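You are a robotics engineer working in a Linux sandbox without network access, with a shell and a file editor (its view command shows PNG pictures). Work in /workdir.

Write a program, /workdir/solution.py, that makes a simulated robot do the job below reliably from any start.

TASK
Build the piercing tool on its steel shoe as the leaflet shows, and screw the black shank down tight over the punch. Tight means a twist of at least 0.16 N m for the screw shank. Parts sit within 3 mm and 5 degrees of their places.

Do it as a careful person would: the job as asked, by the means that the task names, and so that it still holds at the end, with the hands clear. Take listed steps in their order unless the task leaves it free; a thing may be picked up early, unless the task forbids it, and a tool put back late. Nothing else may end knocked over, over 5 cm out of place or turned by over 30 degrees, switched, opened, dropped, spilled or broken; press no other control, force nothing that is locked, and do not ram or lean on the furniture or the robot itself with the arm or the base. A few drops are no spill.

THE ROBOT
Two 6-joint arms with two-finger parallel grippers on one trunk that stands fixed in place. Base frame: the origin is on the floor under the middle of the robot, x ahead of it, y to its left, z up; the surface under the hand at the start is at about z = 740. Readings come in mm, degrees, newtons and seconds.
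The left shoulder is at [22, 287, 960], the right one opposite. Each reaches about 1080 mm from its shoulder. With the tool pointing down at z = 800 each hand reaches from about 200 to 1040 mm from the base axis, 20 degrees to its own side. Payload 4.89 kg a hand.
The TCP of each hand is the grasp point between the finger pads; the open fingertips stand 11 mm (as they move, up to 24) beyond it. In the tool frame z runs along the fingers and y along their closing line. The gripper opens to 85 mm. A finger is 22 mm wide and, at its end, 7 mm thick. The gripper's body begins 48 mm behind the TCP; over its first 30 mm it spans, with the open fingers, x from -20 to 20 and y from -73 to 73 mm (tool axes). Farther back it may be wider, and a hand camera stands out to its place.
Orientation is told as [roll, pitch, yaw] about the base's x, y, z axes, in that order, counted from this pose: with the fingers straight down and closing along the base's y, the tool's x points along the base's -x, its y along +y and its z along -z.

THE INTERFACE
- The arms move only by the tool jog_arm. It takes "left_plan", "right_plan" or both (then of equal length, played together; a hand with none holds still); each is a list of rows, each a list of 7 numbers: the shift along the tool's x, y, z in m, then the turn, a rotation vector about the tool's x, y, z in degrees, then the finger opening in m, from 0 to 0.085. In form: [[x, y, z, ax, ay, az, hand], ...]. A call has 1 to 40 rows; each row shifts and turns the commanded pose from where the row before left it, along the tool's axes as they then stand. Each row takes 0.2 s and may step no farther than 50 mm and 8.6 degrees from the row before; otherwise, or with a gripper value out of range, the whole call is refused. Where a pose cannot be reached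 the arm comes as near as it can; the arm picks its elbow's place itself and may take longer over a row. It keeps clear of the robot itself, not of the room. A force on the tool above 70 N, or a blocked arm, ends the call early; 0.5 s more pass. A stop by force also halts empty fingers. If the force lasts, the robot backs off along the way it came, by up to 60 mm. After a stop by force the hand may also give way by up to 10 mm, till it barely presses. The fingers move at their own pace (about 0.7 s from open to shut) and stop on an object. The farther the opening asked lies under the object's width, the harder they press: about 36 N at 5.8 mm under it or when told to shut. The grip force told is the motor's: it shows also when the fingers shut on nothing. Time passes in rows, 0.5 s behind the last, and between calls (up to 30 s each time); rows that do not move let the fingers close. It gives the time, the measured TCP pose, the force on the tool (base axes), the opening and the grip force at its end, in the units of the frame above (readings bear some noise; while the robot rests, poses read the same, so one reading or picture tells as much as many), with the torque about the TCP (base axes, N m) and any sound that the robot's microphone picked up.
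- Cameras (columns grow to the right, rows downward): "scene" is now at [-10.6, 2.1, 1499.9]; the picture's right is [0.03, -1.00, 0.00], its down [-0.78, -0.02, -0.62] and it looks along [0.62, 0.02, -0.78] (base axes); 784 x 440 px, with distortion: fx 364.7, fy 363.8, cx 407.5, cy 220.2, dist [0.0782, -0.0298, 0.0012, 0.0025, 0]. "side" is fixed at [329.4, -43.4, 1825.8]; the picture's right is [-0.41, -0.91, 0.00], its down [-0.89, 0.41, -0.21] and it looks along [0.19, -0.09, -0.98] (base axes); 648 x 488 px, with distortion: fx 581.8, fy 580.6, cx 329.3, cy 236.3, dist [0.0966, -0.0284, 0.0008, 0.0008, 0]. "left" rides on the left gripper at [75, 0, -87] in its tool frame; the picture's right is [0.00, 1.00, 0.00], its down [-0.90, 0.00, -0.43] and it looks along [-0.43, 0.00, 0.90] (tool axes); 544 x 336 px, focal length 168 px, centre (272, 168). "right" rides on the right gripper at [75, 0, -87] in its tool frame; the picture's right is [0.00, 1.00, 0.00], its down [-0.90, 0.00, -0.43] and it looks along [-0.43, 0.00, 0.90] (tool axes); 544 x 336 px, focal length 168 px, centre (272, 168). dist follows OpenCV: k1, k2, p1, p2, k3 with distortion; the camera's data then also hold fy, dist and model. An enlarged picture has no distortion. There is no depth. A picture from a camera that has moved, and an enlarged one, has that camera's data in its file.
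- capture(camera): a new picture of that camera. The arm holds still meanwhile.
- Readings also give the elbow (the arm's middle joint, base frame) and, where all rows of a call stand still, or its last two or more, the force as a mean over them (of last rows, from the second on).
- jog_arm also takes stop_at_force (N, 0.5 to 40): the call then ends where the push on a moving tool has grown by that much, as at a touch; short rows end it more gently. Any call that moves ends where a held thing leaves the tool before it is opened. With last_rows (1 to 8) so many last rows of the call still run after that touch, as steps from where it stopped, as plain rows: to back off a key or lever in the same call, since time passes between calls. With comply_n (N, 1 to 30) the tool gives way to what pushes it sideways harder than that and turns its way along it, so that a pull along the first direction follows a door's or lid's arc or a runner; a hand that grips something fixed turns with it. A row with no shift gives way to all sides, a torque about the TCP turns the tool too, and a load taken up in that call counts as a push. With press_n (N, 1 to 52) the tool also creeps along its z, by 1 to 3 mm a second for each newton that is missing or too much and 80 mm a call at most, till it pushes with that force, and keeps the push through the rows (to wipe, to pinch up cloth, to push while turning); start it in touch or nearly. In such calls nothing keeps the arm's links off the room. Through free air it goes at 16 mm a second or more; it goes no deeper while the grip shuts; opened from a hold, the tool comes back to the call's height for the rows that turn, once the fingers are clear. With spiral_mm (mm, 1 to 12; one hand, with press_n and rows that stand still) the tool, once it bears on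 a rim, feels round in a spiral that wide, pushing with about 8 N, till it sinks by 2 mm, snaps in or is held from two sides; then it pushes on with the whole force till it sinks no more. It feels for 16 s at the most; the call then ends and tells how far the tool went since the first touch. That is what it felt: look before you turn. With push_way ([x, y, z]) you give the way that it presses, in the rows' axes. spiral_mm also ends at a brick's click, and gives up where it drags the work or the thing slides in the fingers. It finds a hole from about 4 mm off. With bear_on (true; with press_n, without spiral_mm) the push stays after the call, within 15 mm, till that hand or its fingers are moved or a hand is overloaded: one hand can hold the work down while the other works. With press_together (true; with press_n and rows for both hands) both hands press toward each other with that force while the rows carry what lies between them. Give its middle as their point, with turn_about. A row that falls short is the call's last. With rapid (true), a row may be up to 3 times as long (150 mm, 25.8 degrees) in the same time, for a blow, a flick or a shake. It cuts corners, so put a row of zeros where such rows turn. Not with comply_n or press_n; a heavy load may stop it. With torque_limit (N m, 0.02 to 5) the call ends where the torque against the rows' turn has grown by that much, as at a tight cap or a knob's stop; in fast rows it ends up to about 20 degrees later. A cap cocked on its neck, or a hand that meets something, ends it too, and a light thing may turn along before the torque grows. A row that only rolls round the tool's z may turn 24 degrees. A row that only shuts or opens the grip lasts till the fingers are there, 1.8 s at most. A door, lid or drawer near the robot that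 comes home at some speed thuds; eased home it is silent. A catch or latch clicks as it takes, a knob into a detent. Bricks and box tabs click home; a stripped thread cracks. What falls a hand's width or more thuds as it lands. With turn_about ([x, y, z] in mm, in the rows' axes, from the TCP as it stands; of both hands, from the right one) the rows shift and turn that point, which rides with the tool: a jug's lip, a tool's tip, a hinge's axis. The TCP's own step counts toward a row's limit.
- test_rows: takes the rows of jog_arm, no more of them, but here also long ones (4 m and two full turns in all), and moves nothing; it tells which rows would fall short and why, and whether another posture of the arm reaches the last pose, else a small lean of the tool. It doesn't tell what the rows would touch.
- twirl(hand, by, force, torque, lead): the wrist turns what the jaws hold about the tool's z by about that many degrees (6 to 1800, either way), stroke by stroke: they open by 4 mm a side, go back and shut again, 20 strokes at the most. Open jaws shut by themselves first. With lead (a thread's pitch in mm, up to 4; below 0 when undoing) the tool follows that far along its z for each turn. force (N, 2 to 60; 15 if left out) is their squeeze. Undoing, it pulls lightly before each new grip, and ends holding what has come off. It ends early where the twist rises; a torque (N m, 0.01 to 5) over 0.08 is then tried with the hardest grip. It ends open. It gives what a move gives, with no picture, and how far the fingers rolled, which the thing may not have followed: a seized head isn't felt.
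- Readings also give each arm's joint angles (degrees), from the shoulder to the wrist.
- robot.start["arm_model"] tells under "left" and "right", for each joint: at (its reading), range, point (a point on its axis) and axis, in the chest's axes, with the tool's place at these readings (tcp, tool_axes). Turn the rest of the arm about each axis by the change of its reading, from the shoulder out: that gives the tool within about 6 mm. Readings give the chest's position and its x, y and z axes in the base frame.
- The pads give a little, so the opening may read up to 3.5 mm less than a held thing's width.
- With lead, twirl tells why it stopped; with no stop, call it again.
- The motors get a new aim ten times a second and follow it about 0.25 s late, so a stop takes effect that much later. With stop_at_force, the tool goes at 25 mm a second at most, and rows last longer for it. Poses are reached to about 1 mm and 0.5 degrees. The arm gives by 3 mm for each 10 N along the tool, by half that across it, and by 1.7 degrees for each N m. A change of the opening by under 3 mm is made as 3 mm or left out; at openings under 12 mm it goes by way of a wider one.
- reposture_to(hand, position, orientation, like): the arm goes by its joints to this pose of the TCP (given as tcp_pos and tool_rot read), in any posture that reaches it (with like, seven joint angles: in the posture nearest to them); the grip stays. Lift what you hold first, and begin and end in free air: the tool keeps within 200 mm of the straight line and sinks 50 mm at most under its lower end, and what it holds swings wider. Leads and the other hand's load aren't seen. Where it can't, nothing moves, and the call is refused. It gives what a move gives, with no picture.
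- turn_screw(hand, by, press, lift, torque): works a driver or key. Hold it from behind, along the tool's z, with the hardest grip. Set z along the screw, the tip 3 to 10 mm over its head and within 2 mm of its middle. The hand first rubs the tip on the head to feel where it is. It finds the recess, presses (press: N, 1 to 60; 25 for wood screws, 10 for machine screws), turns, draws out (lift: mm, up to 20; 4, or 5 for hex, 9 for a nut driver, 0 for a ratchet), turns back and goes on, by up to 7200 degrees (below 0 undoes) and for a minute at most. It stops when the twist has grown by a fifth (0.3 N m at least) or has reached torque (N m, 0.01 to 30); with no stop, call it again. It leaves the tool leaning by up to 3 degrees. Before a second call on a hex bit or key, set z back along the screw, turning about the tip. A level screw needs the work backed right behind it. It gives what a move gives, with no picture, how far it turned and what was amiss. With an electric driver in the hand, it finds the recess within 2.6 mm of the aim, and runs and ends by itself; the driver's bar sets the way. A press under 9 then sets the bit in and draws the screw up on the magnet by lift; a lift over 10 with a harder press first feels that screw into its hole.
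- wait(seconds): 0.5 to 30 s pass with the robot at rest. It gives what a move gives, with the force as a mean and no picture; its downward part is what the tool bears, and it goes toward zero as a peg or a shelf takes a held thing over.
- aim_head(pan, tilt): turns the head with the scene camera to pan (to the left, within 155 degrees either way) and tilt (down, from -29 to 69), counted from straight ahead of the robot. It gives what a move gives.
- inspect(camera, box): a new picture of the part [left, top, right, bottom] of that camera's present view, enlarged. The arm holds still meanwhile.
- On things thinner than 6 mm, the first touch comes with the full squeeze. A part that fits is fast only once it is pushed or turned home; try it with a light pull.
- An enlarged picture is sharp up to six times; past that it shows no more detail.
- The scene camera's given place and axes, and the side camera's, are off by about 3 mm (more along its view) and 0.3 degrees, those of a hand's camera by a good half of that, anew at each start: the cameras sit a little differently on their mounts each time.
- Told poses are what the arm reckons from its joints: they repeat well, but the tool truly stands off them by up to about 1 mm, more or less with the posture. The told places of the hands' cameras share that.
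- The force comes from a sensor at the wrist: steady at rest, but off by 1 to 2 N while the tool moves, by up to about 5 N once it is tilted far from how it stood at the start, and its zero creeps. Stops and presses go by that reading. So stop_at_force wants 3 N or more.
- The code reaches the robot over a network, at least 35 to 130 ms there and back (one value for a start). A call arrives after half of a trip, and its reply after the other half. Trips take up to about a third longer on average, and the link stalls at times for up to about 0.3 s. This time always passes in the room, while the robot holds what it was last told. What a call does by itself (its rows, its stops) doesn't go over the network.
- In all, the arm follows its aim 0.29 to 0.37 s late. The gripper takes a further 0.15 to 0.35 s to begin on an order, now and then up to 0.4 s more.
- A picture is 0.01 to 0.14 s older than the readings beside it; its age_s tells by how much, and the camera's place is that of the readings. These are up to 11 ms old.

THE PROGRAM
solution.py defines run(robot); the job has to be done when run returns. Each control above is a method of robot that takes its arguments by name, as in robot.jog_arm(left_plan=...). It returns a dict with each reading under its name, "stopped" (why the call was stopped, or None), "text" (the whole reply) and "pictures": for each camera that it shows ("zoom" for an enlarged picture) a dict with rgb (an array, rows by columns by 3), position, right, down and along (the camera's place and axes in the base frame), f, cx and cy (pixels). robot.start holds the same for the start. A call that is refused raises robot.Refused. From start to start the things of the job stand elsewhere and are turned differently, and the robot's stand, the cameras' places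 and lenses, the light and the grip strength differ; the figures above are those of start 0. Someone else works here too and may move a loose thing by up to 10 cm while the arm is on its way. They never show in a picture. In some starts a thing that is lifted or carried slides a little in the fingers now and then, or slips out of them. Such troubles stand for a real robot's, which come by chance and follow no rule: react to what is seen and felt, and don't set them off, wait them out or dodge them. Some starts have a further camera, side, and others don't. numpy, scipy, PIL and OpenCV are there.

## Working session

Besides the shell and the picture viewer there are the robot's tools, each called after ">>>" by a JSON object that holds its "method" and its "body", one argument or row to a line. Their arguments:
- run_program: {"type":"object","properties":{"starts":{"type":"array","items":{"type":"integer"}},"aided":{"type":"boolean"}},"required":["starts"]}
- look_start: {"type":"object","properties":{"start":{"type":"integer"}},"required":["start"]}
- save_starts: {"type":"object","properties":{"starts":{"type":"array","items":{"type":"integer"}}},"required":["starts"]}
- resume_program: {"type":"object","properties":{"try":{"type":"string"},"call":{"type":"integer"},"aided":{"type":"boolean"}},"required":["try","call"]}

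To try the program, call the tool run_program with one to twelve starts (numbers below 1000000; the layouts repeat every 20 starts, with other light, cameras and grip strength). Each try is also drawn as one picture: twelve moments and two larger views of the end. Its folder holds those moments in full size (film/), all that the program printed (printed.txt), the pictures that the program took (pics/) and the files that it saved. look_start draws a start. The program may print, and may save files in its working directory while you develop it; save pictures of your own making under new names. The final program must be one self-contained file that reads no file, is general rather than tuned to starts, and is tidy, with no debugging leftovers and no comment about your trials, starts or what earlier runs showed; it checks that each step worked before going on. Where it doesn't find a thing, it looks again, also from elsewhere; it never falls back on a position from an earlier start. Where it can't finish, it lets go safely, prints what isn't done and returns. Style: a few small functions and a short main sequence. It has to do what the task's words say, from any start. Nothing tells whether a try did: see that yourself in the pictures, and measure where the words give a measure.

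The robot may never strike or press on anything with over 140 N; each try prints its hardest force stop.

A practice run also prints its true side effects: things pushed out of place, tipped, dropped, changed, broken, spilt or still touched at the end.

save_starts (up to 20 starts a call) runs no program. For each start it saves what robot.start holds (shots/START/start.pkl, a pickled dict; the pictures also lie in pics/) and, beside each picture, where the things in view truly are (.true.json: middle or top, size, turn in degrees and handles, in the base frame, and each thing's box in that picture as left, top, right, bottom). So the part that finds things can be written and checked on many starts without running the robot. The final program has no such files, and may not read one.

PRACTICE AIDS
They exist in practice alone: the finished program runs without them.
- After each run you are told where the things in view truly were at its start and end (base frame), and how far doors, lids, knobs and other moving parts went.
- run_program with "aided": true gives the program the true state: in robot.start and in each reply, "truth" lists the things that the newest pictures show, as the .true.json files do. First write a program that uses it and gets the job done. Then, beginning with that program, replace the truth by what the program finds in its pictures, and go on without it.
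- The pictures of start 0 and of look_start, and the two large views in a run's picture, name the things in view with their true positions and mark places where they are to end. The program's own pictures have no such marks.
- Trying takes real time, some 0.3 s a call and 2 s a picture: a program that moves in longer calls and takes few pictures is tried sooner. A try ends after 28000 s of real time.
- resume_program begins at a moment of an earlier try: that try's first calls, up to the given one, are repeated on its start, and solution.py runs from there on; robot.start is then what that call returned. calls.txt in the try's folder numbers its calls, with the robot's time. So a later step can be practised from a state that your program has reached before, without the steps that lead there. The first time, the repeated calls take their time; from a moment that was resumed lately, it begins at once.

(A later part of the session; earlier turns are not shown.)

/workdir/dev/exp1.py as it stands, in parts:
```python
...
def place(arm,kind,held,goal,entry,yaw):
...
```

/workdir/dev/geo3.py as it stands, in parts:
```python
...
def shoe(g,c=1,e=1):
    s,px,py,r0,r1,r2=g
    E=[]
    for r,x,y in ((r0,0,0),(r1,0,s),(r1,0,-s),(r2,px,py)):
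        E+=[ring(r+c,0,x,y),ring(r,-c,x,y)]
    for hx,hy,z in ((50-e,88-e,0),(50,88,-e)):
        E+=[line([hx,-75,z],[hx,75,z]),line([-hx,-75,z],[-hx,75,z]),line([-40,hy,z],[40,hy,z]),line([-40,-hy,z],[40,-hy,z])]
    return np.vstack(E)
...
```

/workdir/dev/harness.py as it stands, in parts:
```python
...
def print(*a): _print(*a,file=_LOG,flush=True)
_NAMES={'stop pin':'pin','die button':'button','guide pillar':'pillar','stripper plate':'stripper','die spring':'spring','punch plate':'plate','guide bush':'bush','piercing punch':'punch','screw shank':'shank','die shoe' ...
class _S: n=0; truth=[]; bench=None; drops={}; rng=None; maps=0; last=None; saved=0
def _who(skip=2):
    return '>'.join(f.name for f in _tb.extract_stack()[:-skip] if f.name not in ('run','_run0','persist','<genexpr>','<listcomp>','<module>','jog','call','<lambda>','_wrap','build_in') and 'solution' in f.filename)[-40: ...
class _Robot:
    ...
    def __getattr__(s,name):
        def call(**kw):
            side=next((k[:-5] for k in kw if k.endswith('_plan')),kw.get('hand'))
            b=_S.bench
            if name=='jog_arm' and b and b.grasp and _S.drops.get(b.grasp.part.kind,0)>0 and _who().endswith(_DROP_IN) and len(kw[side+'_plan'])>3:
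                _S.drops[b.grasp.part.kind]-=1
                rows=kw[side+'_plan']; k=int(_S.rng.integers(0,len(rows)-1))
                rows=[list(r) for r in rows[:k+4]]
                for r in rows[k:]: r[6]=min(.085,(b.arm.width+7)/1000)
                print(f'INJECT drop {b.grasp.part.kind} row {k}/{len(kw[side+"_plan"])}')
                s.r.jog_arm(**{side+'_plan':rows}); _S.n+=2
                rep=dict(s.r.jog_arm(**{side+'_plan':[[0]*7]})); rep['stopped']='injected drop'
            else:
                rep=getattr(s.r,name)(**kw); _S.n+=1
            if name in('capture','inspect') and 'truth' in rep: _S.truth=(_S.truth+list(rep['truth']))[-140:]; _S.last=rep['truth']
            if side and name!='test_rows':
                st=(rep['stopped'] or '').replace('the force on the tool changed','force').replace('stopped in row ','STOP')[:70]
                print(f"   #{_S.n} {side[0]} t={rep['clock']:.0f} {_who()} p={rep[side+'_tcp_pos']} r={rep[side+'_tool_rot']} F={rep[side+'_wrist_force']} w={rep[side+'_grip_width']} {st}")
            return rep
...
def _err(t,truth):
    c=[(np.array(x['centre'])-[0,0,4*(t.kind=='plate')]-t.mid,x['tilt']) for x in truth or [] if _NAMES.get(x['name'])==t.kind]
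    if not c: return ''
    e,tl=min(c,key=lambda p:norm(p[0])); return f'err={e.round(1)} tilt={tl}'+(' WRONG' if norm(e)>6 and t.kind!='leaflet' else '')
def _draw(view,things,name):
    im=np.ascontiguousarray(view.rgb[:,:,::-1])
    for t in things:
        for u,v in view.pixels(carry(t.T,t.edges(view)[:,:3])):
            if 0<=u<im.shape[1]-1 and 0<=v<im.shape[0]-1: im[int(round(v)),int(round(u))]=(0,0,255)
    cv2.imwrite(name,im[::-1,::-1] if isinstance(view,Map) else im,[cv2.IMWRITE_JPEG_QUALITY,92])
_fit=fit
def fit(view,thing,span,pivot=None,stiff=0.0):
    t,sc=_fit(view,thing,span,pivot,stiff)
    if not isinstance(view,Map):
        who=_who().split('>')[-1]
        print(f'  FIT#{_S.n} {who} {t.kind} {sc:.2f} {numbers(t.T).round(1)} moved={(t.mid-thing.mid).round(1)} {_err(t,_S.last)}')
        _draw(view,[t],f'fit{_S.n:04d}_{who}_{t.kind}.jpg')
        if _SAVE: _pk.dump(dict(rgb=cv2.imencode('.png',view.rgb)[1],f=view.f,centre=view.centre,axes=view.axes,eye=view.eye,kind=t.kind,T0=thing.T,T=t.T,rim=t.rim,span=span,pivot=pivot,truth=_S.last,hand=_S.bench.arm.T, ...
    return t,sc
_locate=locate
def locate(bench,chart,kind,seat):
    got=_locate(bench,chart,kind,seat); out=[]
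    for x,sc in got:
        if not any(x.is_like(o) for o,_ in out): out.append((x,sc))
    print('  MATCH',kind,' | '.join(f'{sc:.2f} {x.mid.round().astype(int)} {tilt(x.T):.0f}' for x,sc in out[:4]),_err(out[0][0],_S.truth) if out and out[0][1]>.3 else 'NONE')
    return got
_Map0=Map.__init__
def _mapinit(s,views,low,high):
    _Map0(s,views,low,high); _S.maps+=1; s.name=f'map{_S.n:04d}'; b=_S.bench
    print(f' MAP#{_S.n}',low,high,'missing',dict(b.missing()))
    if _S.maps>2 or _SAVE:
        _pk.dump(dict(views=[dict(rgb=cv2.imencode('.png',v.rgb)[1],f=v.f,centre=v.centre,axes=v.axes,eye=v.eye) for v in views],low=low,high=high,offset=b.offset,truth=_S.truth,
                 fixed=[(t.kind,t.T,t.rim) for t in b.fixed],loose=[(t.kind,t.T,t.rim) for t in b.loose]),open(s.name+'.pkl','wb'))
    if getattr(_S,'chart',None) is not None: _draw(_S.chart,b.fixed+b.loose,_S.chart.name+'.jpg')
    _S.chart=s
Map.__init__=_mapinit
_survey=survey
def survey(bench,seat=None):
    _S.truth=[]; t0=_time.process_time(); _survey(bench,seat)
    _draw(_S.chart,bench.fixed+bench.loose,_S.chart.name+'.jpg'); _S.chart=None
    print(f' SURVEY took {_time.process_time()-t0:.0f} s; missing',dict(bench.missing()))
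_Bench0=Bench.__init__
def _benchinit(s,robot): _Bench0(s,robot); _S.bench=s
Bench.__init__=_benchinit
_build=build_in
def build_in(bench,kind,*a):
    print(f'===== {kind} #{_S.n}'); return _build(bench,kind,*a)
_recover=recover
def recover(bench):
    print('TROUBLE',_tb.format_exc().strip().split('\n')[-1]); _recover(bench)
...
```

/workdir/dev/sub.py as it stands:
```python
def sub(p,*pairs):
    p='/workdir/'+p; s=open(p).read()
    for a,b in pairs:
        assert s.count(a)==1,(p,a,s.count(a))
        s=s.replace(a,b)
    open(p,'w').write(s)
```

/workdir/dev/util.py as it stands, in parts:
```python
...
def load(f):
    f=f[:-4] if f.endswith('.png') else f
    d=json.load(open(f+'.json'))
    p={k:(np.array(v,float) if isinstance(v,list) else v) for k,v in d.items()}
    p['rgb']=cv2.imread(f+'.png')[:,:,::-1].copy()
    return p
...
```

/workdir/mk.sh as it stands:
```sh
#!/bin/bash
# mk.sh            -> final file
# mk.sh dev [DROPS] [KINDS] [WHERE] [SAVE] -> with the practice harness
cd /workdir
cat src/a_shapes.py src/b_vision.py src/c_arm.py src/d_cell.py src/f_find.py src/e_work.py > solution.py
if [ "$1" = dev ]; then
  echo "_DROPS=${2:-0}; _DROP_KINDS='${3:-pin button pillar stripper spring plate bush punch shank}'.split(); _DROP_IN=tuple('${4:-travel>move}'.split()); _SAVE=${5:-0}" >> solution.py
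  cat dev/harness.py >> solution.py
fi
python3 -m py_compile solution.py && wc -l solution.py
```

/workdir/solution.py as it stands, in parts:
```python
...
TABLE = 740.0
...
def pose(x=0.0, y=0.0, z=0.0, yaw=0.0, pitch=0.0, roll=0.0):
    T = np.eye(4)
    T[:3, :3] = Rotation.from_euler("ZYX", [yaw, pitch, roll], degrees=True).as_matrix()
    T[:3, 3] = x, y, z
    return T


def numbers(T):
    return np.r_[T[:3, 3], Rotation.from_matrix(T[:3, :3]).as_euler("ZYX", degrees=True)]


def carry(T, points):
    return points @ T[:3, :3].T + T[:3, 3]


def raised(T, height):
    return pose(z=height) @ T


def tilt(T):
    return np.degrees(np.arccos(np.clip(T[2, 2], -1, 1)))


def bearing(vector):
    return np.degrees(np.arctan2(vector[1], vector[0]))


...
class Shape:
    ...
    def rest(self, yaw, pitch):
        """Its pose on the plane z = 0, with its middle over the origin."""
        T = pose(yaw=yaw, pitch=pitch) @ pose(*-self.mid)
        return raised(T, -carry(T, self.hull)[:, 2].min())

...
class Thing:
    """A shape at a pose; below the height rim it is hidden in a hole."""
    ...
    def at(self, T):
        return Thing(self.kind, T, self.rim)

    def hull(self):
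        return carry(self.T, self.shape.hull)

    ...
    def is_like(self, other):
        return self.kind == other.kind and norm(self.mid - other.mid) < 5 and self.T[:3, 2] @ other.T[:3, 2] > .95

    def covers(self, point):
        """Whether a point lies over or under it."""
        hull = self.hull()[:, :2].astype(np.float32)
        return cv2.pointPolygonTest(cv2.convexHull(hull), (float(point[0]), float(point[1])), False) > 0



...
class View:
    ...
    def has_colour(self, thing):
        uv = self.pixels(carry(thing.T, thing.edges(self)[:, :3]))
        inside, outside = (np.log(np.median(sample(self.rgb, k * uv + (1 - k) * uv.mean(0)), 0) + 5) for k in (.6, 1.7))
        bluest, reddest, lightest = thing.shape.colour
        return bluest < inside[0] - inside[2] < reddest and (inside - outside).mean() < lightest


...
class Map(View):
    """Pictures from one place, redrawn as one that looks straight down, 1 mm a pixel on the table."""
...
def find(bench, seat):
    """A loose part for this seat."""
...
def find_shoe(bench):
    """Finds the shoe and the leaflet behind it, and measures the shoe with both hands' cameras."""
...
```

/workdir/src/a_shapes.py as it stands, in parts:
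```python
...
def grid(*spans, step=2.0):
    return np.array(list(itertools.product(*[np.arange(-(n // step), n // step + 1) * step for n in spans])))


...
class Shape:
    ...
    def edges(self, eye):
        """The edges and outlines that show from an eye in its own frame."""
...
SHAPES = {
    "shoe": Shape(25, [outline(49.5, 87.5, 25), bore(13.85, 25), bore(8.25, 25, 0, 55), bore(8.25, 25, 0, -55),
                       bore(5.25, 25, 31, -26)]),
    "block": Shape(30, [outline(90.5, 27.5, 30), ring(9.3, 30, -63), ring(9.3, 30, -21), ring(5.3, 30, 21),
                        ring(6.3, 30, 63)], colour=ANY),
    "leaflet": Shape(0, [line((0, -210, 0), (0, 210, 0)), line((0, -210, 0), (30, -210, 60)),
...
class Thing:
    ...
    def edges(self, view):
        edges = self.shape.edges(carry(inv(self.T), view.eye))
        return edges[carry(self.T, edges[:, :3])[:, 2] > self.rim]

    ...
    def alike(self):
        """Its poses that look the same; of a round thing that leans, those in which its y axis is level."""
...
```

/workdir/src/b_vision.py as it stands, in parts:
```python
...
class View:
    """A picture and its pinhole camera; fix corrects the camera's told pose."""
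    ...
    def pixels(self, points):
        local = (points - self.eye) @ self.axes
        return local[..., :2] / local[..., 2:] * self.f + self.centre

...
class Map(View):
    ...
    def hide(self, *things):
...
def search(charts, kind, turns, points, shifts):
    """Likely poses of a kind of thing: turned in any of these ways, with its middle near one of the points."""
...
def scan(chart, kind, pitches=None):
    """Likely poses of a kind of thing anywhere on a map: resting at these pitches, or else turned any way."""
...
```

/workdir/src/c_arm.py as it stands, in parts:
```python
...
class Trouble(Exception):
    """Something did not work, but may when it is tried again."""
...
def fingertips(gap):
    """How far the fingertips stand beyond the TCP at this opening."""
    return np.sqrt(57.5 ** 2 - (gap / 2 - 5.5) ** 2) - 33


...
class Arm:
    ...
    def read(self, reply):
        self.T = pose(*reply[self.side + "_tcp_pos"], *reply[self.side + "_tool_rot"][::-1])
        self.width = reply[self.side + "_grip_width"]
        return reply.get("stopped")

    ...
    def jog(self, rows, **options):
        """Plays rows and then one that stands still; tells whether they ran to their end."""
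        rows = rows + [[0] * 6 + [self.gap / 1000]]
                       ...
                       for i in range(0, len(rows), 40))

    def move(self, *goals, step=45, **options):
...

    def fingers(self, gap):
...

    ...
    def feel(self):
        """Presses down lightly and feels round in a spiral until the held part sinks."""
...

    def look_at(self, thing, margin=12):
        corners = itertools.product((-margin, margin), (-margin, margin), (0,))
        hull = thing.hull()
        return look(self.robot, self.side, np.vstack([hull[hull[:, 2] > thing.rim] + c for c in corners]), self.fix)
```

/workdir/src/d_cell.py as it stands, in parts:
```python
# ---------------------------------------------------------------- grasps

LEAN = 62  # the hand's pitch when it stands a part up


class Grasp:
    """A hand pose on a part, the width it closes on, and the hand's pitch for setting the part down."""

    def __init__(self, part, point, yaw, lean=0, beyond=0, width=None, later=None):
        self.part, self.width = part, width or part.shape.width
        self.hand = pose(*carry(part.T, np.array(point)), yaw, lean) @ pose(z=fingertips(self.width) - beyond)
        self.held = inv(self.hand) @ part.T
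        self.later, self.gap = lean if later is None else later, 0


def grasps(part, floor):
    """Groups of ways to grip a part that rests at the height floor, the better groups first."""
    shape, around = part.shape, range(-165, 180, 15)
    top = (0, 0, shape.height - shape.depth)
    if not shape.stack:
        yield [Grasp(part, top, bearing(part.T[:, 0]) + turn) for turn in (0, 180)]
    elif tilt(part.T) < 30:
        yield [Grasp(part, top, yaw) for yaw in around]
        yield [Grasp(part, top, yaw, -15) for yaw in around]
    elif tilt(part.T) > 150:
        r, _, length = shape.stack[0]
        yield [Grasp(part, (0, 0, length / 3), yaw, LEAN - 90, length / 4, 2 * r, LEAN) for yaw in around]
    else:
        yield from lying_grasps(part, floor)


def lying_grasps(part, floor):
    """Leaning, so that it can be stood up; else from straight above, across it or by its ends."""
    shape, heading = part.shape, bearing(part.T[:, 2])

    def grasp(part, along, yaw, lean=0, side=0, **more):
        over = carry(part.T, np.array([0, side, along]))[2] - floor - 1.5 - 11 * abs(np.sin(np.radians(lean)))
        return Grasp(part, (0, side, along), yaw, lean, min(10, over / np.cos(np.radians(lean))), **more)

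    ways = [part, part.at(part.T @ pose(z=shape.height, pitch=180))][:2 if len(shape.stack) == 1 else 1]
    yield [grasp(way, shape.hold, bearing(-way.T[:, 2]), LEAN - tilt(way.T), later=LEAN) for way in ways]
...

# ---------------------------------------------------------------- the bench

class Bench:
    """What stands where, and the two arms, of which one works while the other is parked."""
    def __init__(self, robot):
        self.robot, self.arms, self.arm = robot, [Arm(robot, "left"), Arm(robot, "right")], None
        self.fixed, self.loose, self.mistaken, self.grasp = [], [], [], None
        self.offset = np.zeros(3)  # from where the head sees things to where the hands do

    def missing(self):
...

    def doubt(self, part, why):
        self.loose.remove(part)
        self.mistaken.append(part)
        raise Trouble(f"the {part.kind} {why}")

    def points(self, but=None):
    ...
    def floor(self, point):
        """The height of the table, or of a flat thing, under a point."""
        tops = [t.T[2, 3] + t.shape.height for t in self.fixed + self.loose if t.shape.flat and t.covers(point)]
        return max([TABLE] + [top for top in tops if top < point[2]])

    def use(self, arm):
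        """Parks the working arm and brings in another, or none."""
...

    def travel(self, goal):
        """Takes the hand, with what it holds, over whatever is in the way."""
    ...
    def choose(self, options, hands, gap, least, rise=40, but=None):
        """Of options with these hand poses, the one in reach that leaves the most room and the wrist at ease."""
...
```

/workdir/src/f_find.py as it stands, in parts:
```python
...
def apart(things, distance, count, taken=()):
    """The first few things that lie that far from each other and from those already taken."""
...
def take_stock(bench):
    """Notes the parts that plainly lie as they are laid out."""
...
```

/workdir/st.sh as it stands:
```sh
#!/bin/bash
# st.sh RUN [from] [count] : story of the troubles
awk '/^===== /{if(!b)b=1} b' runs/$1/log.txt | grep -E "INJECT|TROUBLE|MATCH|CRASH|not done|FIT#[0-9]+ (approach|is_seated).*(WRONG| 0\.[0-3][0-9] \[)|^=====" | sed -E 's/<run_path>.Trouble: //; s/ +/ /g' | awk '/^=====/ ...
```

```bash
cd /workdir; cat > /tmp/e.py <<'E'
exec(open('dev/sub.py').read())
s=open('src/d_cell.py').read()
i=s.index('# ---------------------------------------------------------------- the bench')
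head='''

# ---------------------------------------------------------------- grasps

LEAN = 62  # the hand's pitch when it stands a part up


class Grasp:
    """A hand at a point of a part, pitched by lean against its axis; it can put the part down at the pitch rest."""

    def __init__(self, part, floor, point, lean=0, rest=0, turn=0):
        self.part, self.rest, self.turn, self.gap = part, rest, turn, 0
        self.width = part.shape.height if turn else part.shape.width
        self.is_direct = abs(lean) < 20 and not point[0]
        frame = part.T @ pose(*point, pitch=lean) @ pose(yaw=turn)
        sag, roll, upright, z = frame[2]
        height, beyond = z - floor(frame[:3, 3]) - 1.5, 10 * (abs(lean) > 20)
        self.is_sound = height > beyond / 4 and upright > .45 and sag < .67 and abs(roll) < .55
        beyond = min(beyond, (height - 11 * abs(sag) - (self.width / 2 + 7) * abs(roll)) / max(upright, .1))
        self.hand = frame @ pose(z=fingertips(self.width) - beyond)
        self.held = inv(self.hand) @ part.T

    def before(self, distance):
        """The hand's pose that far short of the part."""
        return self.hand @ pose(z=carry(self.held, self.part.shape.hull)[:, 2].max() + distance)


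def grasps(part, floor):
    """Groups of ways to grip a part: from its top, so as to stand it up, so as to lay it down, by its ends."""
    shape, ways = part.shape, part.alike()

    def group(points, leans_and_rests, turns=(0,)):
        every = itertools.product(ways, points, leans_and_rests, turns)
        return [grasp for way, point, pitches, turn in every if (grasp := Grasp(way, floor, point, *pitches, turn)).is_sound]

    top = shape.height - shape.depth
    for lean in (0, -15):
        yield group([(0, 0, top)], [(lean, 0)])
    if shape.flat:
        for x in (20, 40, 55):
            yield group([(-x, 0, top), (x, 0, top)], [(0, 0)])
        return
    yield group([(0, 0, shape.hold)], [(LEAN, 0)])
    _, z0, z1 = max(shape.stack)
    for places, later in itertools.product(([shape.hold], np.arange(z0 + 1, z1, 7)), (0, 28, -28, LEAN)):
        yield group([(0, 0, z) for z in places], [(later - rest, rest) for rest in (-shape.lying, shape.lying)])
    if shape.height < 70:
        yield group([(0, y, shape.height / 2) for y in (0, -8, 8)], [(90, -90), (-90, 90)], (-90, 90))


'''
open('src/d_cell.py','w').write(head+s[i:])
sub('src/d_cell.py',
('''        self.fixed, self.loose, self.mistaken, self.grasp = [], [], [], None
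''','''        self.fixed, self.loose, self.grasp, self.first_map = [], [], None, None
'''),
('''    def doubt(self, part, why):
        self.loose.remove(part)
        self.mistaken.append(part)
        raise Trouble(f"the {part.kind} {why}")
''','''    def is_new(self, thing, view):
        """Whether a match may be a part of this kit that is not yet known."""
        return (-420 < (thing.mid - self.fixed[0].mid)[1] < 550 and view.has_colour(thing)
                and not any(thing.is_like(other) for other in self.fixed + self.loose))
'''),
('''        tops = [t.T[2, 3] + t.shape.height for t in self.fixed + self.loose if t.shape.flat and t.covers(point)]
        return max([TABLE] + [top for top in tops if top < point[2]])
''','''        tops = [thing.T[2, 3] + thing.shape.height for thing in self.fixed + self.loose
                if thing.shape.flat and all(abs(carry(inv(thing.T), point)[:2]) < thing.shape.half + 5)]
        return max([TABLE] + [top for top in tops if top < point[2]])

    def nearest(self, *points):
        """The arms, the handier one for these points first."""
        return sorted(self.arms, key=lambda arm: max(norm(p[:2] - arm.base) for p in points) - 60 * (arm is self.arm))
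'''),
)
sub('src/c_arm.py',
('''    def look_at(self, thing, margin=12):''','''    def twirl(self, way, torque):
        """Screws what is between the fingers down (way 1) or up (-1); tells why that ended."""
        for _ in range(4):
            if stopped := self.read(self.robot.twirl(hand=self.side, by=1400 * way, torque=torque, lead=2 * way)):
                return stopped
        return ""

    def look_at(self, thing, margin=12):'''))
E
python3 /tmp/e.py
cat > src/e_work.py <<'E'


# ---------------------------------------------------------------- handling

def plan_seat(bench, grasp, seat):
    """The turn of a part in its seat that suits the hand, or None if it cannot go there with this grasp."""
    goals = [seat.T @ pose(yaw=yaw) for yaw in range(0, 360, 180 if seat.shape.flat else 15) if grasp.is_direct]
    return bench.choose(goals, [goal @ inv(grasp.held) for goal in goals], grasp.width + 12, .1, seat.entry + 25)


def plan_grasp(bench, part, seat):
    """The best grasp in reach, or None; if there is one, a grasp that can take the part straight to its seat."""
    found = []
    for least, spare in ((3, 14), (1, 7), (.1, 7)):
        for group in filter(None, grasps(part, bench.floor)):
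            gap = group[0].width + spare
            if grasp := bench.choose(group, [grasp.hand for grasp in group], gap, least, but=part):
                grasp.gap = gap
                found.append(grasp)
                if not grasp.is_direct:
                    return found[0]
                if plan_seat(bench, grasp, seat) is not None:
                    return grasp
    return found[0] if found else None


def approach(bench, part, seat):
    """Brings the open hand before a part and looks at it closely; gives the grasp."""
    arm = bench.arm
    turn = 4 if part.shape.flat else 10 if 30 < tilt(part.T) < 150 else 0
    for _ in range(3):
        grasp = plan_grasp(bench, part, seat)
        if not grasp:
            raise Trouble(f"the {part.kind} cannot be gripped")
        arm.gap = grasp.gap
        bench.travel(grasp.before(50))
        view = arm.look_at(part, 14)
        seen, score = fit([view], grasp.part, (9, 9, 0, turn, 0, 0))
        bench.loose.remove(part)
        if score < .27 or not view.has_colour(seen):
            raise Trouble(f"the {part.kind} is not where it was seen")
        grasp.hand = seen.T @ inv(grasp.held)
        if norm(seen.mid - part.mid) < 4:
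            break
        bench.loose.append(part := seen)
    else:
        raise Trouble(f"the {part.kind} does not lie still")
    return grasp


def grip(bench, grasp):
    arm = bench.arm
    arm.move(grasp.before(28))
    if not arm.move(grasp.hand, step=4, stop_at_force=6):
        raise Trouble(f"the fingers met something at the {grasp.part.kind}")
    arm.fingers(0)
    if abs(arm.width - grasp.width) > 3.5:
        arm.fingers(grasp.gap)
        raise Trouble(f"the fingers did not close on the {grasp.part.kind}")
    x, _, z, _, pitch, _ = numbers(inv(arm.T) @ grasp.hand)
    grasp.held = pose(x, 0, z, 0, pitch) @ grasp.held


def pick(bench, part, seat):
    arm, grasp = bench.arm, approach(bench, part, seat)
    grip(bench, grasp)
    if part.kind == "shank" and norm(part.mid - seat.mid) < 9:
        arm.twirl(-1, torque=.6)
        arm.fingers(0)
    bench.grasp = grasp
    arm.move(raised(arm.T, 30), step=10)
    check_grip(bench)


def check_grip(bench):
    if bench.arm.width < 4:
        raise Trouble(f"the {bench.grasp.part.kind} has slipped out of the fingers")


def bring(bench, goal, height):
    """Carries the held part to that height over its goal, allowing for how it has slid in the fingers."""
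    arm, grasp = bench.arm, bench.grasp
    bench.travel(raised(goal, height + 20) @ inv(grasp.held))
    check_grip(bench)
    part = Thing(grasp.part.kind, arm.T @ grasp.held)
    seen, _ = fit([arm.look_at(part)], part, (0, 0, 7.5, 0, 6, 0), arm.T @ pose(z=-18), stiff=.03)
    grasp.held = inv(arm.T) @ seen.T
    arm.move(raised(goal, height) @ inv(grasp.held), step=5, stop_at_force=8)
    for _ in range(3):
        miss = (goal - arm.T @ grasp.held)[:2, 3]
        if norm(miss) > .6:
            arm.move(pose(*miss * .8) @ arm.T)
    check_grip(bench)


def lower(bench, goal, force):
    """Lowers the held part until it bears on something; gives its height over the goal."""
    def height():
        return (bench.arm.T @ bench.grasp.held - goal)[2, 3]

    if height() > -2:
        bench.arm.move(raised(bench.arm.T, -height() - 3), step=2, stop_at_force=force)
    check_grip(bench)
    return height()


def release(bench, back):
    arm, bench.grasp = bench.arm, None
    arm.fingers(min(85, arm.width + 12))
    arm.move(arm.T @ pose(z=back), step=12)


def set_down(bench):
    """Puts the held part on a free place of the table, upright if the grasp allows it."""
    arm, grasp = bench.arm, bench.grasp
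    resting = grasp.part.shape.rest(90 * arm.sign - grasp.turn, grasp.rest)
    points = bench.points()[:, :2]
    spots = sorted(itertools.product(range(380, 600, 30), np.arange(-90, 330, 30) * arm.sign),
                   key=lambda spot: norm(spot - arm.T[:2, 3]) / 100 - min(120, norm(points - spot, axis=1).min()))
    for goal in (pose(*spot, TABLE) @ resting for spot in spots):
        if bench.choose([True], [goal @ inv(grasp.held)], 60, 10):
            bring(bench, goal, 8)
            lower(bench, goal, 4)
            release(bench, 50)
            return bench.loose.append(Thing(grasp.part.kind, goal))
    raise Trouble("there is no free place on the table")


def insert(bench, goal, entry):
    """Lowers the held part into its seat, feeling for the way in where it catches."""
    arm = bench.arm
    bring(bench, goal, entry + 5)
    for _ in range(3):
        if lower(bench, goal, 6) < 5.5 or lower(bench, goal, 8) < 5.5:
            return
        arm.feel()
    if lower(bench, goal, 8) > 5.5:
        arm.move(raised(arm.T, (goal - arm.T @ bench.grasp.held)[2, 3] + entry + 10), step=8)
        raise Trouble(f"the {bench.grasp.part.kind} does not go in")


def screw_down(bench, goal, entry):
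    insert(bench, raised(goal, THREAD), entry - THREAD)
    bench.grasp = None
    if "rose to the torque" not in bench.arm.twirl(1, torque=.25):
        raise Trouble("the shank does not get tight")


def is_seated(bench, part):
    seen, score = fit([bench.arm.look_at(part)], part, (1.5, 1.5, 6, 0, 0, 0), stiff=.03)
    return score > .3 and abs(seen.mid[2] - part.mid[2]) < 3.5


# ---------------------------------------------------------------- the job

THREAD = 6.4  # how far the shank sinks as it is screwed down
# kind, its foot's place on the shoe, the height at which it begins to enter, and that of the hole's rim
STEPS = [
    ("pin", pose(31, -26, 11), 25, 25),
    ("button", pose(0, 0, 15), 25, 25),
    ("pillar", pose(0, -55, 5), 25, 25),
    ("pillar", pose(0, 55, 5), 25, 25),
    ("stripper", pose(0, 0, 39, 90), 118, 0),
    ("spring", pose(0, -55, 51), 118, 0),
    ("spring", pose(0, 55, 51), 118, 0),
    ("plate", pose(0, 0, 83, 90), 118, 0),
    ("bush", pose(0, -55, 84), 118, 97),
    ("bush", pose(0, 55, 84), 118, 97),
    ("punch", pose(0, 0, 43), 105, 104),
    ("shank", pose(0, 0, 97), 117, 0),
]


def begin(bench):
    for arm in bench.arms:
        if arm is not bench.arm:
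            arm.move(arm.home)
    bench.robot.aim_head(pan=0, tilt=52)
    find_shoe(bench)
    take_stock(bench)
    return True


def build_in(bench, kind, place, entry, rim):
    """Takes a part to its seat, or one move nearer to that; tells whether it is seated."""
    seat = Thing(kind, bench.fixed[0].T @ place, TABLE + rim)
    seat.entry = entry - place[2, 3]
    part = find(bench, seat)
    for arm in bench.nearest(part.mid, seat.mid):
        bench.use(arm)
        if plan_grasp(bench, part, seat):
            break
    seat.T = arm.shoe @ place
    pick(bench, part, seat)
    goal = plan_seat(bench, bench.grasp, seat)
    if goal is None:
        set_down(bench)
        return False
    (screw_down if kind == "shank" else insert)(bench, goal, seat.entry)
    release(bench, part.shape.depth + 18)
    if not is_seated(bench, seat.at(goal)):
        raise Trouble(f"the {kind} is not in its seat")
    bench.fixed.append(seat.at(goal))
    return True


def square_up(bench):
    """Tightening may twist the plate within the play of the pillars; tells whether it is square, or turns it back."""
    arm, plate = bench.arm, next(thing for thing in bench.fixed if thing.kind == "plate")
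    plate = plate.at(arm.shoe @ pose(0, 0, plate.T[2, 3] - arm.shoe[2, 3], 90 * arm.sign))
    views = []
    for yaw in (-60, 60):
        bench.travel(arm.shoe @ pose(z=185, yaw=yaw))
        views.append(arm.look_at(plate))
    seen, _ = fit(views, plate, (4.5, 4.5, 0, 4.5, 0, 0))
    if norm(seen.hull() - plate.hull(), axis=1).max() < 2:
        return True
    grasp = Grasp(seen, bench.floor, (0, 0, 6))
    arm.gap = grasp.gap = grasp.width + 14
    bench.travel(grasp.before(70))
    grip(bench, grasp)
    arm.move(plate.T @ inv(grasp.held), step=1)
    release(bench, 60)
    return False


def recover(bench):
    """Puts down what the hand still holds, or draws the empty hand back."""
    arm = bench.arm
    if bench.grasp and arm.jog([]) and arm.width > 4:
        try:
            return set_down(bench)
        except Trouble as trouble:
            print(trouble)
            arm.move(raised(arm.T, TABLE - arm.T[2, 3]), step=5, stop_at_force=4)
            release(bench, 0)
    bench.grasp = None
    if arm and arm.T[2, 3] < 950:
        arm.move(arm.T @ pose(z=40), step=10)


def persist(bench, action, *details):
    for _ in range(10):
        try:
            if action(bench, *details):
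                return True
        except (Trouble, bench.robot.Refused) as trouble:
            print(trouble)
            recover(bench)
    return False


def run(robot):
    bench, steps = Bench(robot), list(STEPS)
    if persist(bench, begin):
        while steps and persist(bench, build_in, *steps[0]):
            steps.pop(0)
    if steps:
        print("not done:", ", ".join(step[0] for step in steps))
    elif not persist(bench, square_up):
        print("not done: setting the plate square")
    bench.use(None)
E
cat > /tmp/e.py <<'E'
exec(open('dev/sub.py').read())
s=open('dev/harness.py').read()
i=s.index('_fit=fit'); j=s.index('_Bench0=')
s=s[:i]+'''_fit=fit
def _dv(v): return dict(rgb=cv2.imencode('.png',v.rgb)[1],f=v.f,centre=v.centre,axes=v.axes,eye=v.eye)
def fit(views,thing,span,pivot=None,stiff=0.0):
    t,sc=_fit(views,thing,span,pivot,stiff); view=views[0]
    who=_who().split('>')[-1]
    if who=='examine': _S.views=views; _S.fits.append((sc,t))
    elif not isinstance(view,Map):
        print(f'  FIT#{_S.n} {who} {t.kind} {sc:.2f} {t.T[:3,3].round(1)} tilt {tilt(t.T):.0f} yaw {bearing(t.T[:,0]):.1f} moved={(t.mid-thing.mid).round(1)} {_err(t,_S.last)}')
        _draw(view,[t],f'fit{_S.n:04d}_{who}_{t.kind}.jpg')
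        if _SAVE: _pk.dump(dict(views=[_dv(v) for v in views],kind=t.kind,T0=thing.T,T=t.T,rim=t.rim,span=span,pivot=pivot,truth=_S.last,hand=_S.bench.arm.T,who=who),open(f'fit{_S.n:04d}.pkl','wb'))
    return t,sc
def _known(b): return dict(fixed=[(t.kind,t.T,t.rim) for t in b.fixed],loose=[(t.kind,t.T,t.rim) for t in b.loose])
_examine=examine
def examine(bench,guess,eye):
    _S.fits=[]; t0=_time.process_time(); part=_examine(bench,guess,eye); sc,t=max(_S.fits[1:],key=lambda p:p[0])
    print(f'  EXAM#{_S.n} {guess.kind} {"YES" if part else "no"} {sc:.2f} {t.mid.round().astype(int)} tilt {tilt(t.T):.0f} {_err(part or t,_S.truth).replace("WRONG","WRONG"*bool(part))} ({_time.process_time()-t0:.0f} s)')
    for i,v in enumerate(_S.views): _draw(v,[t],f'exam{_S.n:04d}_{i}.jpg')
    _pk.dump(dict(views=[_dv(v) for v in _S.views],guess=(guess.kind,guess.T,guess.rim),eye=eye,truth=_S.truth,**_known(bench)),open(f'exam{_S.n:04d}.pkl','wb'))
    return part
_guesses=guesses
def guesses(bench,chart,kind,seat=None):
    t0=_time.process_time(); got=_guesses(bench,chart,kind,seat); out=apart([x for x,_ in got],15,3); sc=dict((id(x),s) for x,s in got)
    print('  MATCH' if seat else '  STOCK',kind,' | '.join(f'{sc[id(x)]:.2f} {x.mid.round().astype(int)} {tilt(x.T):.0f}' for x in out),_err(out[0],_S.truth) if out else 'NONE',f'({_time.process_time()-t0:.0f} s)')
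    return got
_Map0=Map.__init__
def _mapinit(s,views,low,high):
    _Map0(s,views,low,high); b=_S.bench
    if 'examine' in _who(): return
    name=f'map{_S.n:04d}'; print(f' MAP#{_S.n}',low,high,'missing',dict(b.missing()))
    if b.fixed or _SAVE: _pk.dump(dict(views=[_dv(v) for v in views],low=low,high=high,offset=b.offset,truth=_S.truth,**_known(b)),open(name+'.pkl','wb'))
    _draw(s,b.fixed+b.loose,name+'.jpg')
Map.__init__=_mapinit
_survey=survey
def survey(bench,seat):
    _S.truth=[]; _survey(bench,seat); print(' SURVEYED; missing',dict(bench.missing()))
_grip=grip
def grip(bench,g):
    print(f'  GRASP {g.part.kind} tilt {tilt(g.part.T):.0f} hand {numbers(g.hand).round().astype(int)} rest {g.rest} turn {g.turn} direct {g.is_direct} gap {g.gap}'); _grip(bench,g)
'''+s[j:]
s=s.replace("_S.truth=(_S.truth+list(rep['truth']))[-140:]","_S.truth=(_S.truth+list(rep['truth']))[-130:]")
open('dev/harness.py','w').write(s)
sub('st.sh',('INJECT|TROUBLE|MATCH|','INJECT|TROUBLE|MATCH|EXAM|GRASP.*False|'))
E
python3 /tmp/e.py; ./mk.sh dev 4; python3 -c "
exec(open('solution.py').read())" ; rm -f log.txt; python3 --version
```

```text
1125 solution.py
Python 3.13.15
```

```bash
cd /workdir; cat > dev/vlib.py <<'E'
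import sys,glob,pickle,time,os
for f in ('a_shapes','b_vision','c_arm','d_cell','f_find','e_work'): exec(open(f'/workdir/src/{f}.py').read())
np.set_printoptions(suppress=True,linewidth=200)
NAMES={'stop pin':'pin','die button':'button','guide pillar':'pillar','stripper plate':'stripper','die spring':'spring','punch plate':'plate','guide bush':'bush','piercing punch':'punch','screw shank':'shank','die shoe':'shoe','pillar block':'block','leaflet':'leaflet'}
def loadlook(f):
    d=pickle.load(open(f,'rb')); d['pic']['rgb']=cv2.imdecode(d['pic']['rgb'],1); return d
def mkview(d):
    v=View(dict(rgb=cv2.imdecode(d['rgb'],1),f=d['f'],cx=d['centre'][0]+.5,cy=d['centre'][1]+.5,right=d['axes'][:,0],down=d['axes'][:,1],along=d['axes'][:,2],position=d['eye'])); return v
def loadmap(f):
    d=pickle.load(open(f,'rb'))
    if 'pics' in d:
        m=Map([View(p) for p in d['pics']],(280,-560),(960,600)); d['fixed']=d['loose']=[]
    else:
        m=Map([mkview(v) for v in d['views']],d['low'],d['high'])
        if len(d['views'])>1: m.eye+=d['offset']
    d['truth']=list({(t['name'],tuple(t['centre'])):t for t in d['truth']}.values())
    return m,d
def mkbench(d):
    b=Bench.__new__(Bench); b.fixed=[Thing(*k) for k in d['fixed']]; b.loose=[Thing(*k) for k in d['loose']]; return b
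def err(t,truth):
    c=[(np.array(x['centre'])-[0,0,4*(t.kind=='plate')]-t.mid,x['tilt']) for x in truth if NAMES.get(x['name'])==t.kind]
    if not c: return '?'
    e,tl=min(c,key=lambda p:norm(p[0])); return f'{norm(e):.0f}'
def draw(view,things):
    im=np.ascontiguousarray(view.rgb[:,:,::-1])
    for t in things:
        for u,v in view.pixels(carry(t.T,t.edges(view)[:,:3])):
            if 0<=u<im.shape[1]-1 and 0<=v<im.shape[0]-1: im[int(round(v)),int(round(u))]=(0,0,255)
    return im
E
cat > dev/vt11.py <<'E'
exec(open('dev/vlib.py').read())
for f in sys.argv[1:]:
    t0=time.time(); m,d=loadmap(f); b=mkbench(dict(fixed=[],loose=[]))
    shoe,sc=fit([m],scan(m,'shoe',[0])[0],(1.5,1.5,0,3,0,0))
    behind=np.array([shoe.mid[0]+210,shoe.mid[1],TABLE])
    leaflet=search([m],"leaflet",[pose(yaw=yaw/2) for yaw in range(-20,21)],[behind],grid(40,120,0))[0]
    b.fixed=[shoe,leaflet]; m.hide(*b.fixed); out=[f'shoe {sc:.2f}/{err(shoe,d["truth"])} leaf {(leaflet.mid-shoe.mid)[:2].round()}']
    for kind in b.missing().elements():
        g=guesses(b,m,kind)
        if g:
            t,s=g[0]; out.append(f'{kind[:3]} {s:.2f}/{err(t,d["truth"])}')
            if s>.45: b.loose.append(t); m.hide(t)
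        else: out.append(kind+' NONE')
    print(f[5:],' '.join(out),f'{time.time()-t0:.0f}s')
E
ls runs/010_*/map*.pkl | head -20; cat > /tmp/t.py <<'E'
exec(open('dev/vlib.py').read())
for kind in ('pin','button','pillar','bush','punch','shank','plate'):
    for tl in ((0,17,54,90,114,180) if kind!='plate' else (0,15)):
        s=SHAPES[kind]; p=Thing(kind,pose(500,0,TABLE)@s.rest(30,tl)); t0=time.time()
        print(kind,tl,[len(g) for g in grasps(p,lambda x:TABLE)],f'{time.time()-t0:.2f}')
E
python3 /tmp/t.py
```

```text
pin 0 [24, 24, 24, 0, 0, 48, 48, 0, 0, 168, 168, 0] 0.15
pin 17 [2, 2, 1, 0, 0, 2, 2, 0, 0, 7, 7, 0] 0.01
pin 54 [1, 1, 1, 4, 2, 2, 2, 16, 8, 8, 8, 0] 0.01
pin 90 [0, 0, 2, 4, 4, 4, 4, 16, 16, 16, 16, 24] 0.01
pin 114 [0, 1, 1, 4, 4, 2, 2, 16, 16, 8, 8, 24] 0.01
pin 180 [24, 24, 24, 0, 0, 48, 48, 0, 0, 168, 168, 0] 0.09
button 0 [24, 24, 24, 0, 0, 48, 48, 0, 0, 144, 144, 0] 0.08
button 17 [2, 2, 1, 0, 0, 2, 2, 0, 0, 8, 8, 0] 0.01
button 54 [1, 1, 1, 4, 2, 2, 2, 16, 8, 8, 8, 0] 0.01
button 90 [0, 0, 2, 4, 4, 4, 4, 16, 16, 16, 16, 24] 0.01
button 114 [0, 1, 1, 4, 4, 2, 2, 16, 16, 8, 8, 24] 0.01
button 180 [24, 24, 24, 0, 0, 48, 48, 0, 0, 144, 144, 0] 0.08
pillar 0 [24, 24, 24, 0, 0, 48, 48, 0, 0, 744, 744] 0.18
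pillar 17 [2, 2, 1, 0, 0, 2, 2, 0, 0, 32, 32] 0.02
pillar 54 [1, 1, 1, 4, 2, 2, 2, 64, 32, 32, 32] 0.02
pillar 90 [0, 0, 2, 4, 4, 4, 4, 64, 64, 64, 64] 0.02
pillar 114 [0, 1, 1, 4, 4, 2, 2, 64, 64, 32, 32] 0.02
pillar 180 [24, 24, 24, 0, 0, 48, 48, 0, 0, 744, 744] 0.18
bush 0 [24, 24, 24, 0, 0, 24, 24, 0, 0, 48, 48, 0] 0.03
bush 17 [2, 2, 1, 0, 0, 1, 1, 0, 0, 2, 2, 0] 0.00
bush 54 [1, 1, 1, 2, 1, 1, 1, 4, 2, 2, 2, 0] 0.00
bush 90 [0, 0, 1, 2, 2, 2, 2, 4, 4, 4, 4, 12] 0.00
bush 114 [0, 0, 0, 2, 2, 1, 1, 4, 4, 2, 2, 12] 0.00
bush 180 [0, 0, 0, 0, 0, 24, 24, 0, 0, 24, 24, 0] 0.03
punch 0 [24, 24, 24, 0, 0, 24, 24, 0, 0, 48, 48] 0.02
punch 17 [2, 2, 1, 0, 1, 1, 2, 0, 2, 2, 4] 0.00
punch 54 [1, 1, 1, 2, 2, 1, 1, 4, 4, 2, 2] 0.00
punch 90 [0, 0, 1, 2, 2, 2, 1, 4, 4, 4, 2] 0.00
punch 114 [0, 0, 0, 2, 2, 1, 1, 4, 4, 2, 2] 0.00
punch 180 [0, 0, 0, 0, 0, 0, 24, 0, 0, 0, 24] 0.02
shank 0 [24, 24, 24, 0, 0, 0, 24, 0, 0, 0, 48, 0] 0.03
shank 17 [2, 2, 1, 0, 0, 1, 1, 0, 0, 3, 3, 0] 0.00
shank 54 [1, 1, 1, 1, 1, 1, 1, 3, 3, 3, 3, 0] 0.00
shank 90 [0, 0, 1, 2, 2, 2, 1, 6, 6, 6, 3, 12] 0.00
shank 114 [0, 0, 0, 2, 2, 2, 1, 6, 6, 6, 3, 12] 0.00
shank 180 [0, 0, 0, 0, 0, 24, 24, 0, 0, 72, 72, 0] 0.03
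plate 0 [2, 2, 4, 4, 4] 0.00
plate 15 [2, 2, 4, 4, 4] 0.00ls: cannot access 'runs/010_*/map*.pkl': No such file or directory
```

```bash
cd /workdir; ls runs/010_start1 | head -30 | tr '\n' ' '; ls runs/0{07,08,09,10,12,13}*/*.pkl | grep -v -E "look|fit" | head -30
```

```text
calls.txt film film.png fit001.png fit002.png fit003.png fit004.png fit005.png fit006.png fit007.png fit008.png fit009.png fit010.png fit011.png fit012.png fit013.png fit014.png fit015.png fit016.png fit017.png fit018.png fit019.png fit020.png fit021.png fit022.png fit023.png fit024.png fit025.png fit026.png fit027.png runs/007_start20/survey.pkl
runs/007_start21/survey.pkl
runs/007_start22/survey.pkl
runs/008_start3/survey1.pkl
runs/008_start5/survey1.pkl
runs/009_start3/survey1.pkl
runs/009_start3/survey10.pkl
runs/009_start3/survey11.pkl
runs/009_start3/survey2.pkl
runs/009_start3/survey3.pkl
runs/009_start3/survey4.pkl
runs/009_start3/survey5.pkl
runs/009_start3/survey6.pkl
runs/009_start3/survey7.pkl
runs/009_start3/survey8.pkl
runs/009_start3/survey9.pkl
runs/009_start5/survey1.pkl
runs/009_start5/survey10.pkl
runs/009_start5/survey2.pkl
runs/009_start5/survey3.pkl
runs/009_start5/survey4.pkl
runs/009_start5/survey5.pkl
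runs/009_start5/survey6.pkl
runs/009_start5/survey7.pkl
runs/009_start5/survey8.pkl
runs/009_start5/survey9.pkl
runs/010_start1/survey1.pkl
runs/010_start1/survey2.pkl
runs/010_start1/survey3.pkl
runs/010_start1/survey4.pkl
```

>>> {"method": "run_program", "body": {
  "starts": [26],
  "aided": true
}}

```text
start 26: the program ran to its end; ended at 758 s after 440 calls; force stops 0; side effects: none; picture: runs/015_start26/film.png
truly, at the start (base frame, mm): die button middle [773.0, 193.0, 752.0], turned -128.0 degrees; stop pin middle [713.0, 266.0, 775.0], turned -108.0 degrees; stripper plate middle [448.0, 243.0, 746.0], turned 77.0 degrees; guide pillar middle [753.0, 386.0, 802.0], turned -108.0 degrees; die spring middle [780.0, 67.0, 756.0], turned 108.0 degrees; guide bush middle [509.0, -57.0, 751.0], turned 5.0 degrees; guide pillar middle [740.0, 346.0, 802.0], turned -108.0 degrees; die spring middle [596.0, 211.0, 756.0], turned -134.0 degrees; guide bush middle [776.0, -43.0, 751.0], turned 125.0 degrees; punch plate middle [642.0, -227.0, 751.0], turned -50.0 degrees; piercing punch middle [727.0, 306.0, 783.0], turned -108.0 degrees; screw shank middle [684.0, -97.0, 757.0], turned -154.0 degrees; pillar block middle [733.0, 326.0, 755.0], turned -108.0 degrees; die shoe middle [685.0, 75.0, 753.0], turned -90.0 degrees; stripper spring middle [635.0, -395.0, 752.0], turned -90.0 degrees; barrel nut middle [725.0, -385.0, 768.0], turned -90.0 degrees
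truly, at the end (base frame, mm): die button middle [685.0, 75.0, 767.0], turned 160.0 degrees; stop pin middle [716.0, 49.0, 766.0], turned -176.0 degrees; stripper plate middle [685.0, 75.0, 785.0], turned 90.0 degrees; guide pillar middle [685.0, 130.0, 801.0], turned -105.0 degrees; die spring middle [685.0, 20.0, 807.0], turned -119.0 degrees; guide bush middle [509.0, -57.0, 751.0], turned 5.0 degrees; guide pillar middle [685.0, 20.0, 801.0], turned 32.0 degrees; die spring middle [685.0, 130.0, 807.0], turned -136.0 degrees; guide bush middle [776.0, -43.0, 751.0], turned 125.0 degrees; punch plate middle [604.0, 67.0, 751.0], turned 89.0 degrees; piercing punch middle [727.0, 306.0, 783.0], turned -108.0 degrees; screw shank middle [684.0, -97.0, 757.0], turned -154.0 degrees; clamp ring middle [515.0, 855.0, 748.0], turned -70.0 degrees; core pin middle [615.0, 789.0, 779.0], turned -90.0 degrees; flanged casing middle [515.0, 980.0, 757.0], turned -90.0 degrees; pin block middle [615.0, 810.0, 753.0], turned -90.0 degrees
14 troubles; ['not done: plate, bush, bush, punch, shank']
```

```bash
cd /workdir; grep -E "STOCK" runs/015_start26/log.txt | cut -c1-150; ./st.sh 015_start26 1 45
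```

```text
  STOCK block 0.60 [733 325 755] 0 | 0.25 [ 622 -208  755] 0 | 0.24 [ 647 -242  755] 0  (12 s)
  STOCK plate 0.79 [ 642 -227  747] 0 | 0.41 [443 239 747] 0 | 0.28 [790  12 747] 0 err=[-0.1  0.5  0. ] tilt=0 (9 s)
  STOCK stripper 0.88 [448 242 746] 0 | 0.39 [748  70 746] 0 | 0.31 [750  53 746] 0 err=[-0.4  1.3  0. ] tilt=0 (9 s)
  STOCK shank 0.60 [684 -98 757] 102 | 0.34 [778 188 757] 102 | 0.30 [781 -56 757] 102 err=[-0.4  1.2  0. ] tilt=102 (9 s)
  STOCK spring 0.90 [780  66 756] 0 | 0.89 [596 210 756] 0 | 0.31 [748  63 756] 0 err=[-0.5  1.   0. ] tilt=0 (0 s)
  STOCK spring 0.89 [596 210 756] 0 | 0.09 [285 398 756] 0 err=[-0.3  0.9  0. ] tilt=0 (0 s)
  STOCK bush 0.78 [775 -44 752] 0 | 0.65 [509 -58 752] 0 | 0.28 [753 -48 752] 0 err=[ 0.5  1.5 -0.5] tilt=0 (1 s)
  STOCK bush 0.65 [509 -58 752] 0 | 0.16 [753 -50 752] 0 | 0.01 [682 253 752] 0 err=[-0.   1.5 -0.5] tilt=0 (1 s)
  STOCK button 0.83 [773 191 752] 0 | 0.29 [748 185 752] 0 | 0.25 [ 648 -107  752] 0 err=[0.2 1.5 0. ] tilt=0 (1 s)
  STOCK pillar 0.67 [753 385 802] 0 | 0.63 [740 345 802] 0 | 0.04 [710 266 802] 0 err=[-0.1  1.2 -0.5] tilt=0 (0 s)
  STOCK pillar 0.63 [740 345 802] 0 | 0.04 [710 266 802] 0 | 0.03 [727 301 802] 0 err=[ 0.2  1.3 -0.5] tilt=0 (0 s)
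  STOCK punch 0.57 [727 305 783] 0 err=[0.4 1.  0. ] tilt=0 (0 s)
  STOCK pin 0.68 [713 265 775] 0 err=[0.3 0.9 0. ] tilt=0 (0 s)
===== pin #41
INJECT drop pin row 1/14
TROUBLE the arm was stopped on its way
===== pin #58
 MATCH pin 0.66 [714 265 775] 0 | 0.42 [736 270 758] 18 | 0.24 [701 228 758] 90 err=[0.7 0.9 0. ] tilt=0 (3 s)
 EXAM#77 pin YES 0.43 [714 265 777] tilt 0 err=[ 0.1 2.4 -2.4] tilt=0 (2 s)
TROUBLE the pin is not where it was seen
===== pin #85
 MATCH pin 0.63 [714 265 775] 0 | 0.51 [742 274 758] 36 | 0.21 [ 634 -234 758] 36 err=[0.8 1.1 0. ] tilt=0 (3 s)
 EXAM#104 pin YES 0.51 [713 265 778] tilt 3 err=[ 1.7 0.8 -3.3] tilt=0 (2 s)
===== button #128
INJECT drop button row 7/9
TROUBLE the arm was stopped on its way
===== button #144
 MATCH button 0.47 [704 79 758] 36 | 0.34 [721 94 758] 90 | 0.18 [723 243 752] 0 err=[-17.9 -0.5 15. ] tilt=36 WRONG (5 s)
 EXAM#163 button YES 0.81 [685 77 774] tilt 35 err=[ 0.9 1.2 -0.7] tilt=36 (5 s)
===== pillar #187
INJECT drop pillar row 15/20
TROUBLE the arm was stopped on its way
===== pillar #203
 MATCH pillar 0.50 [712 49 758] 84 | 0.34 [701 40 758] 72 | 0.26 [712 29 758] 72 err=[-11.5 -3.4 15. ] tilt=90 WRONG (31 s)
 EXAM#222 pillar YES 0.51 [701 46 775] tilt 91 err=[-0.1 0.5 -2.3] tilt=90 (13 s)
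 GRASP pillar tilt 91 hand [679 -6 791 66 1 0] rest 90 turn 0 direct False gap 30
===== pillar #241
 GRASP pillar tilt 90 hand [379 8 768 -90 -28 0] rest 0 turn 0 direct False gap 30
===== plate #368
INJECT drop plate row 19/25
TROUBLE the arm was stopped on its way
===== plate #386
 MATCH plate 0.61 [602 66 758] 0 | 0.28 [648 -14 758] 25 | 0.26 [592 8 758] 10 err=[ 2.2 0.9 -11. ] tilt=180 WRONG (22 s)
 EXAM#405 plate YES 0.70 [604 66 756] tilt 1 err=[ 0.3 0.5 -8.9] tilt=180 WRONG (1 s)
TROUBLE the plate cannot be gripped
===== plate #407
TROUBLE the plate cannot be gripped
===== plate #411
TROUBLE the plate cannot be gripped
===== plate #415
TROUBLE the plate cannot be gripped
===== plate #419
TROUBLE the plate cannot be gripped
===== plate #423
TROUBLE the plate cannot be gripped
===== plate #427
TROUBLE the plate cannot be gripped
===== plate #431
```

```bash
cd /workdir; cat mont.py | head -20; ls runs/015_start26/fit008*; grep -E "FIT#(8|10)[0-9] " runs/015_start26/log.txt; python3 - <<'E'
import cv2,numpy as np,glob
d='runs/015_start26/'
fs=[d+f'exam0405_{i}.jpg' for i in range(3)]+[d+f'exam0077_{i}.jpg' for i in range(2)]+glob.glob(d+'fit008*')[:1]
ims=[cv2.imread(f) for f in fs]; print([i.shape for i in ims])
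ims=[cv2.resize(i,(520,420),interpolation=cv2.INTER_AREA) for i in ims]
cv2.imwrite('/tmp/m.png',np.vstack([np.hstack(ims[:3]),np.hstack(ims[3:])]))
E
```

```text
import sys, cv2, numpy as np
out, cols = sys.argv[1], int(sys.argv[2])
ims=[cv2.imread(f) for f in sys.argv[3:]]
h=max(i.shape[0] for i in ims); w=max(i.shape[1] for i in ims)
ims=[cv2.copyMakeBorder(i,0,h-i.shape[0],0,w-i.shape[1],0) for i in ims]
for i,f in zip(ims,sys.argv[3:]): cv2.putText(i,f.split('/')[-1][:-4],(3,14),0,.5,(0,0,255),1)
while len(ims)%cols: ims.append(np.zeros_like(ims[0]))
cv2.imwrite(out,np.vstack([np.hstack(ims[i:i+cols]) for i in range(0,len(ims),cols)]))
runs/015_start26/fit0084_approach_pin.jpg
  FIT#84 approach pin 0.59 [716.7 260.8 762.4] tilt 6 yaw 116.5 moved=[ 1.1 -1.4  0. ] err=[-1.   3.8 -2.4] tilt=0
[(336, 544, 3), (336, 544, 3), (336, 544, 3), (336, 544, 3), (336, 544, 3), (336, 544, 3)]
```

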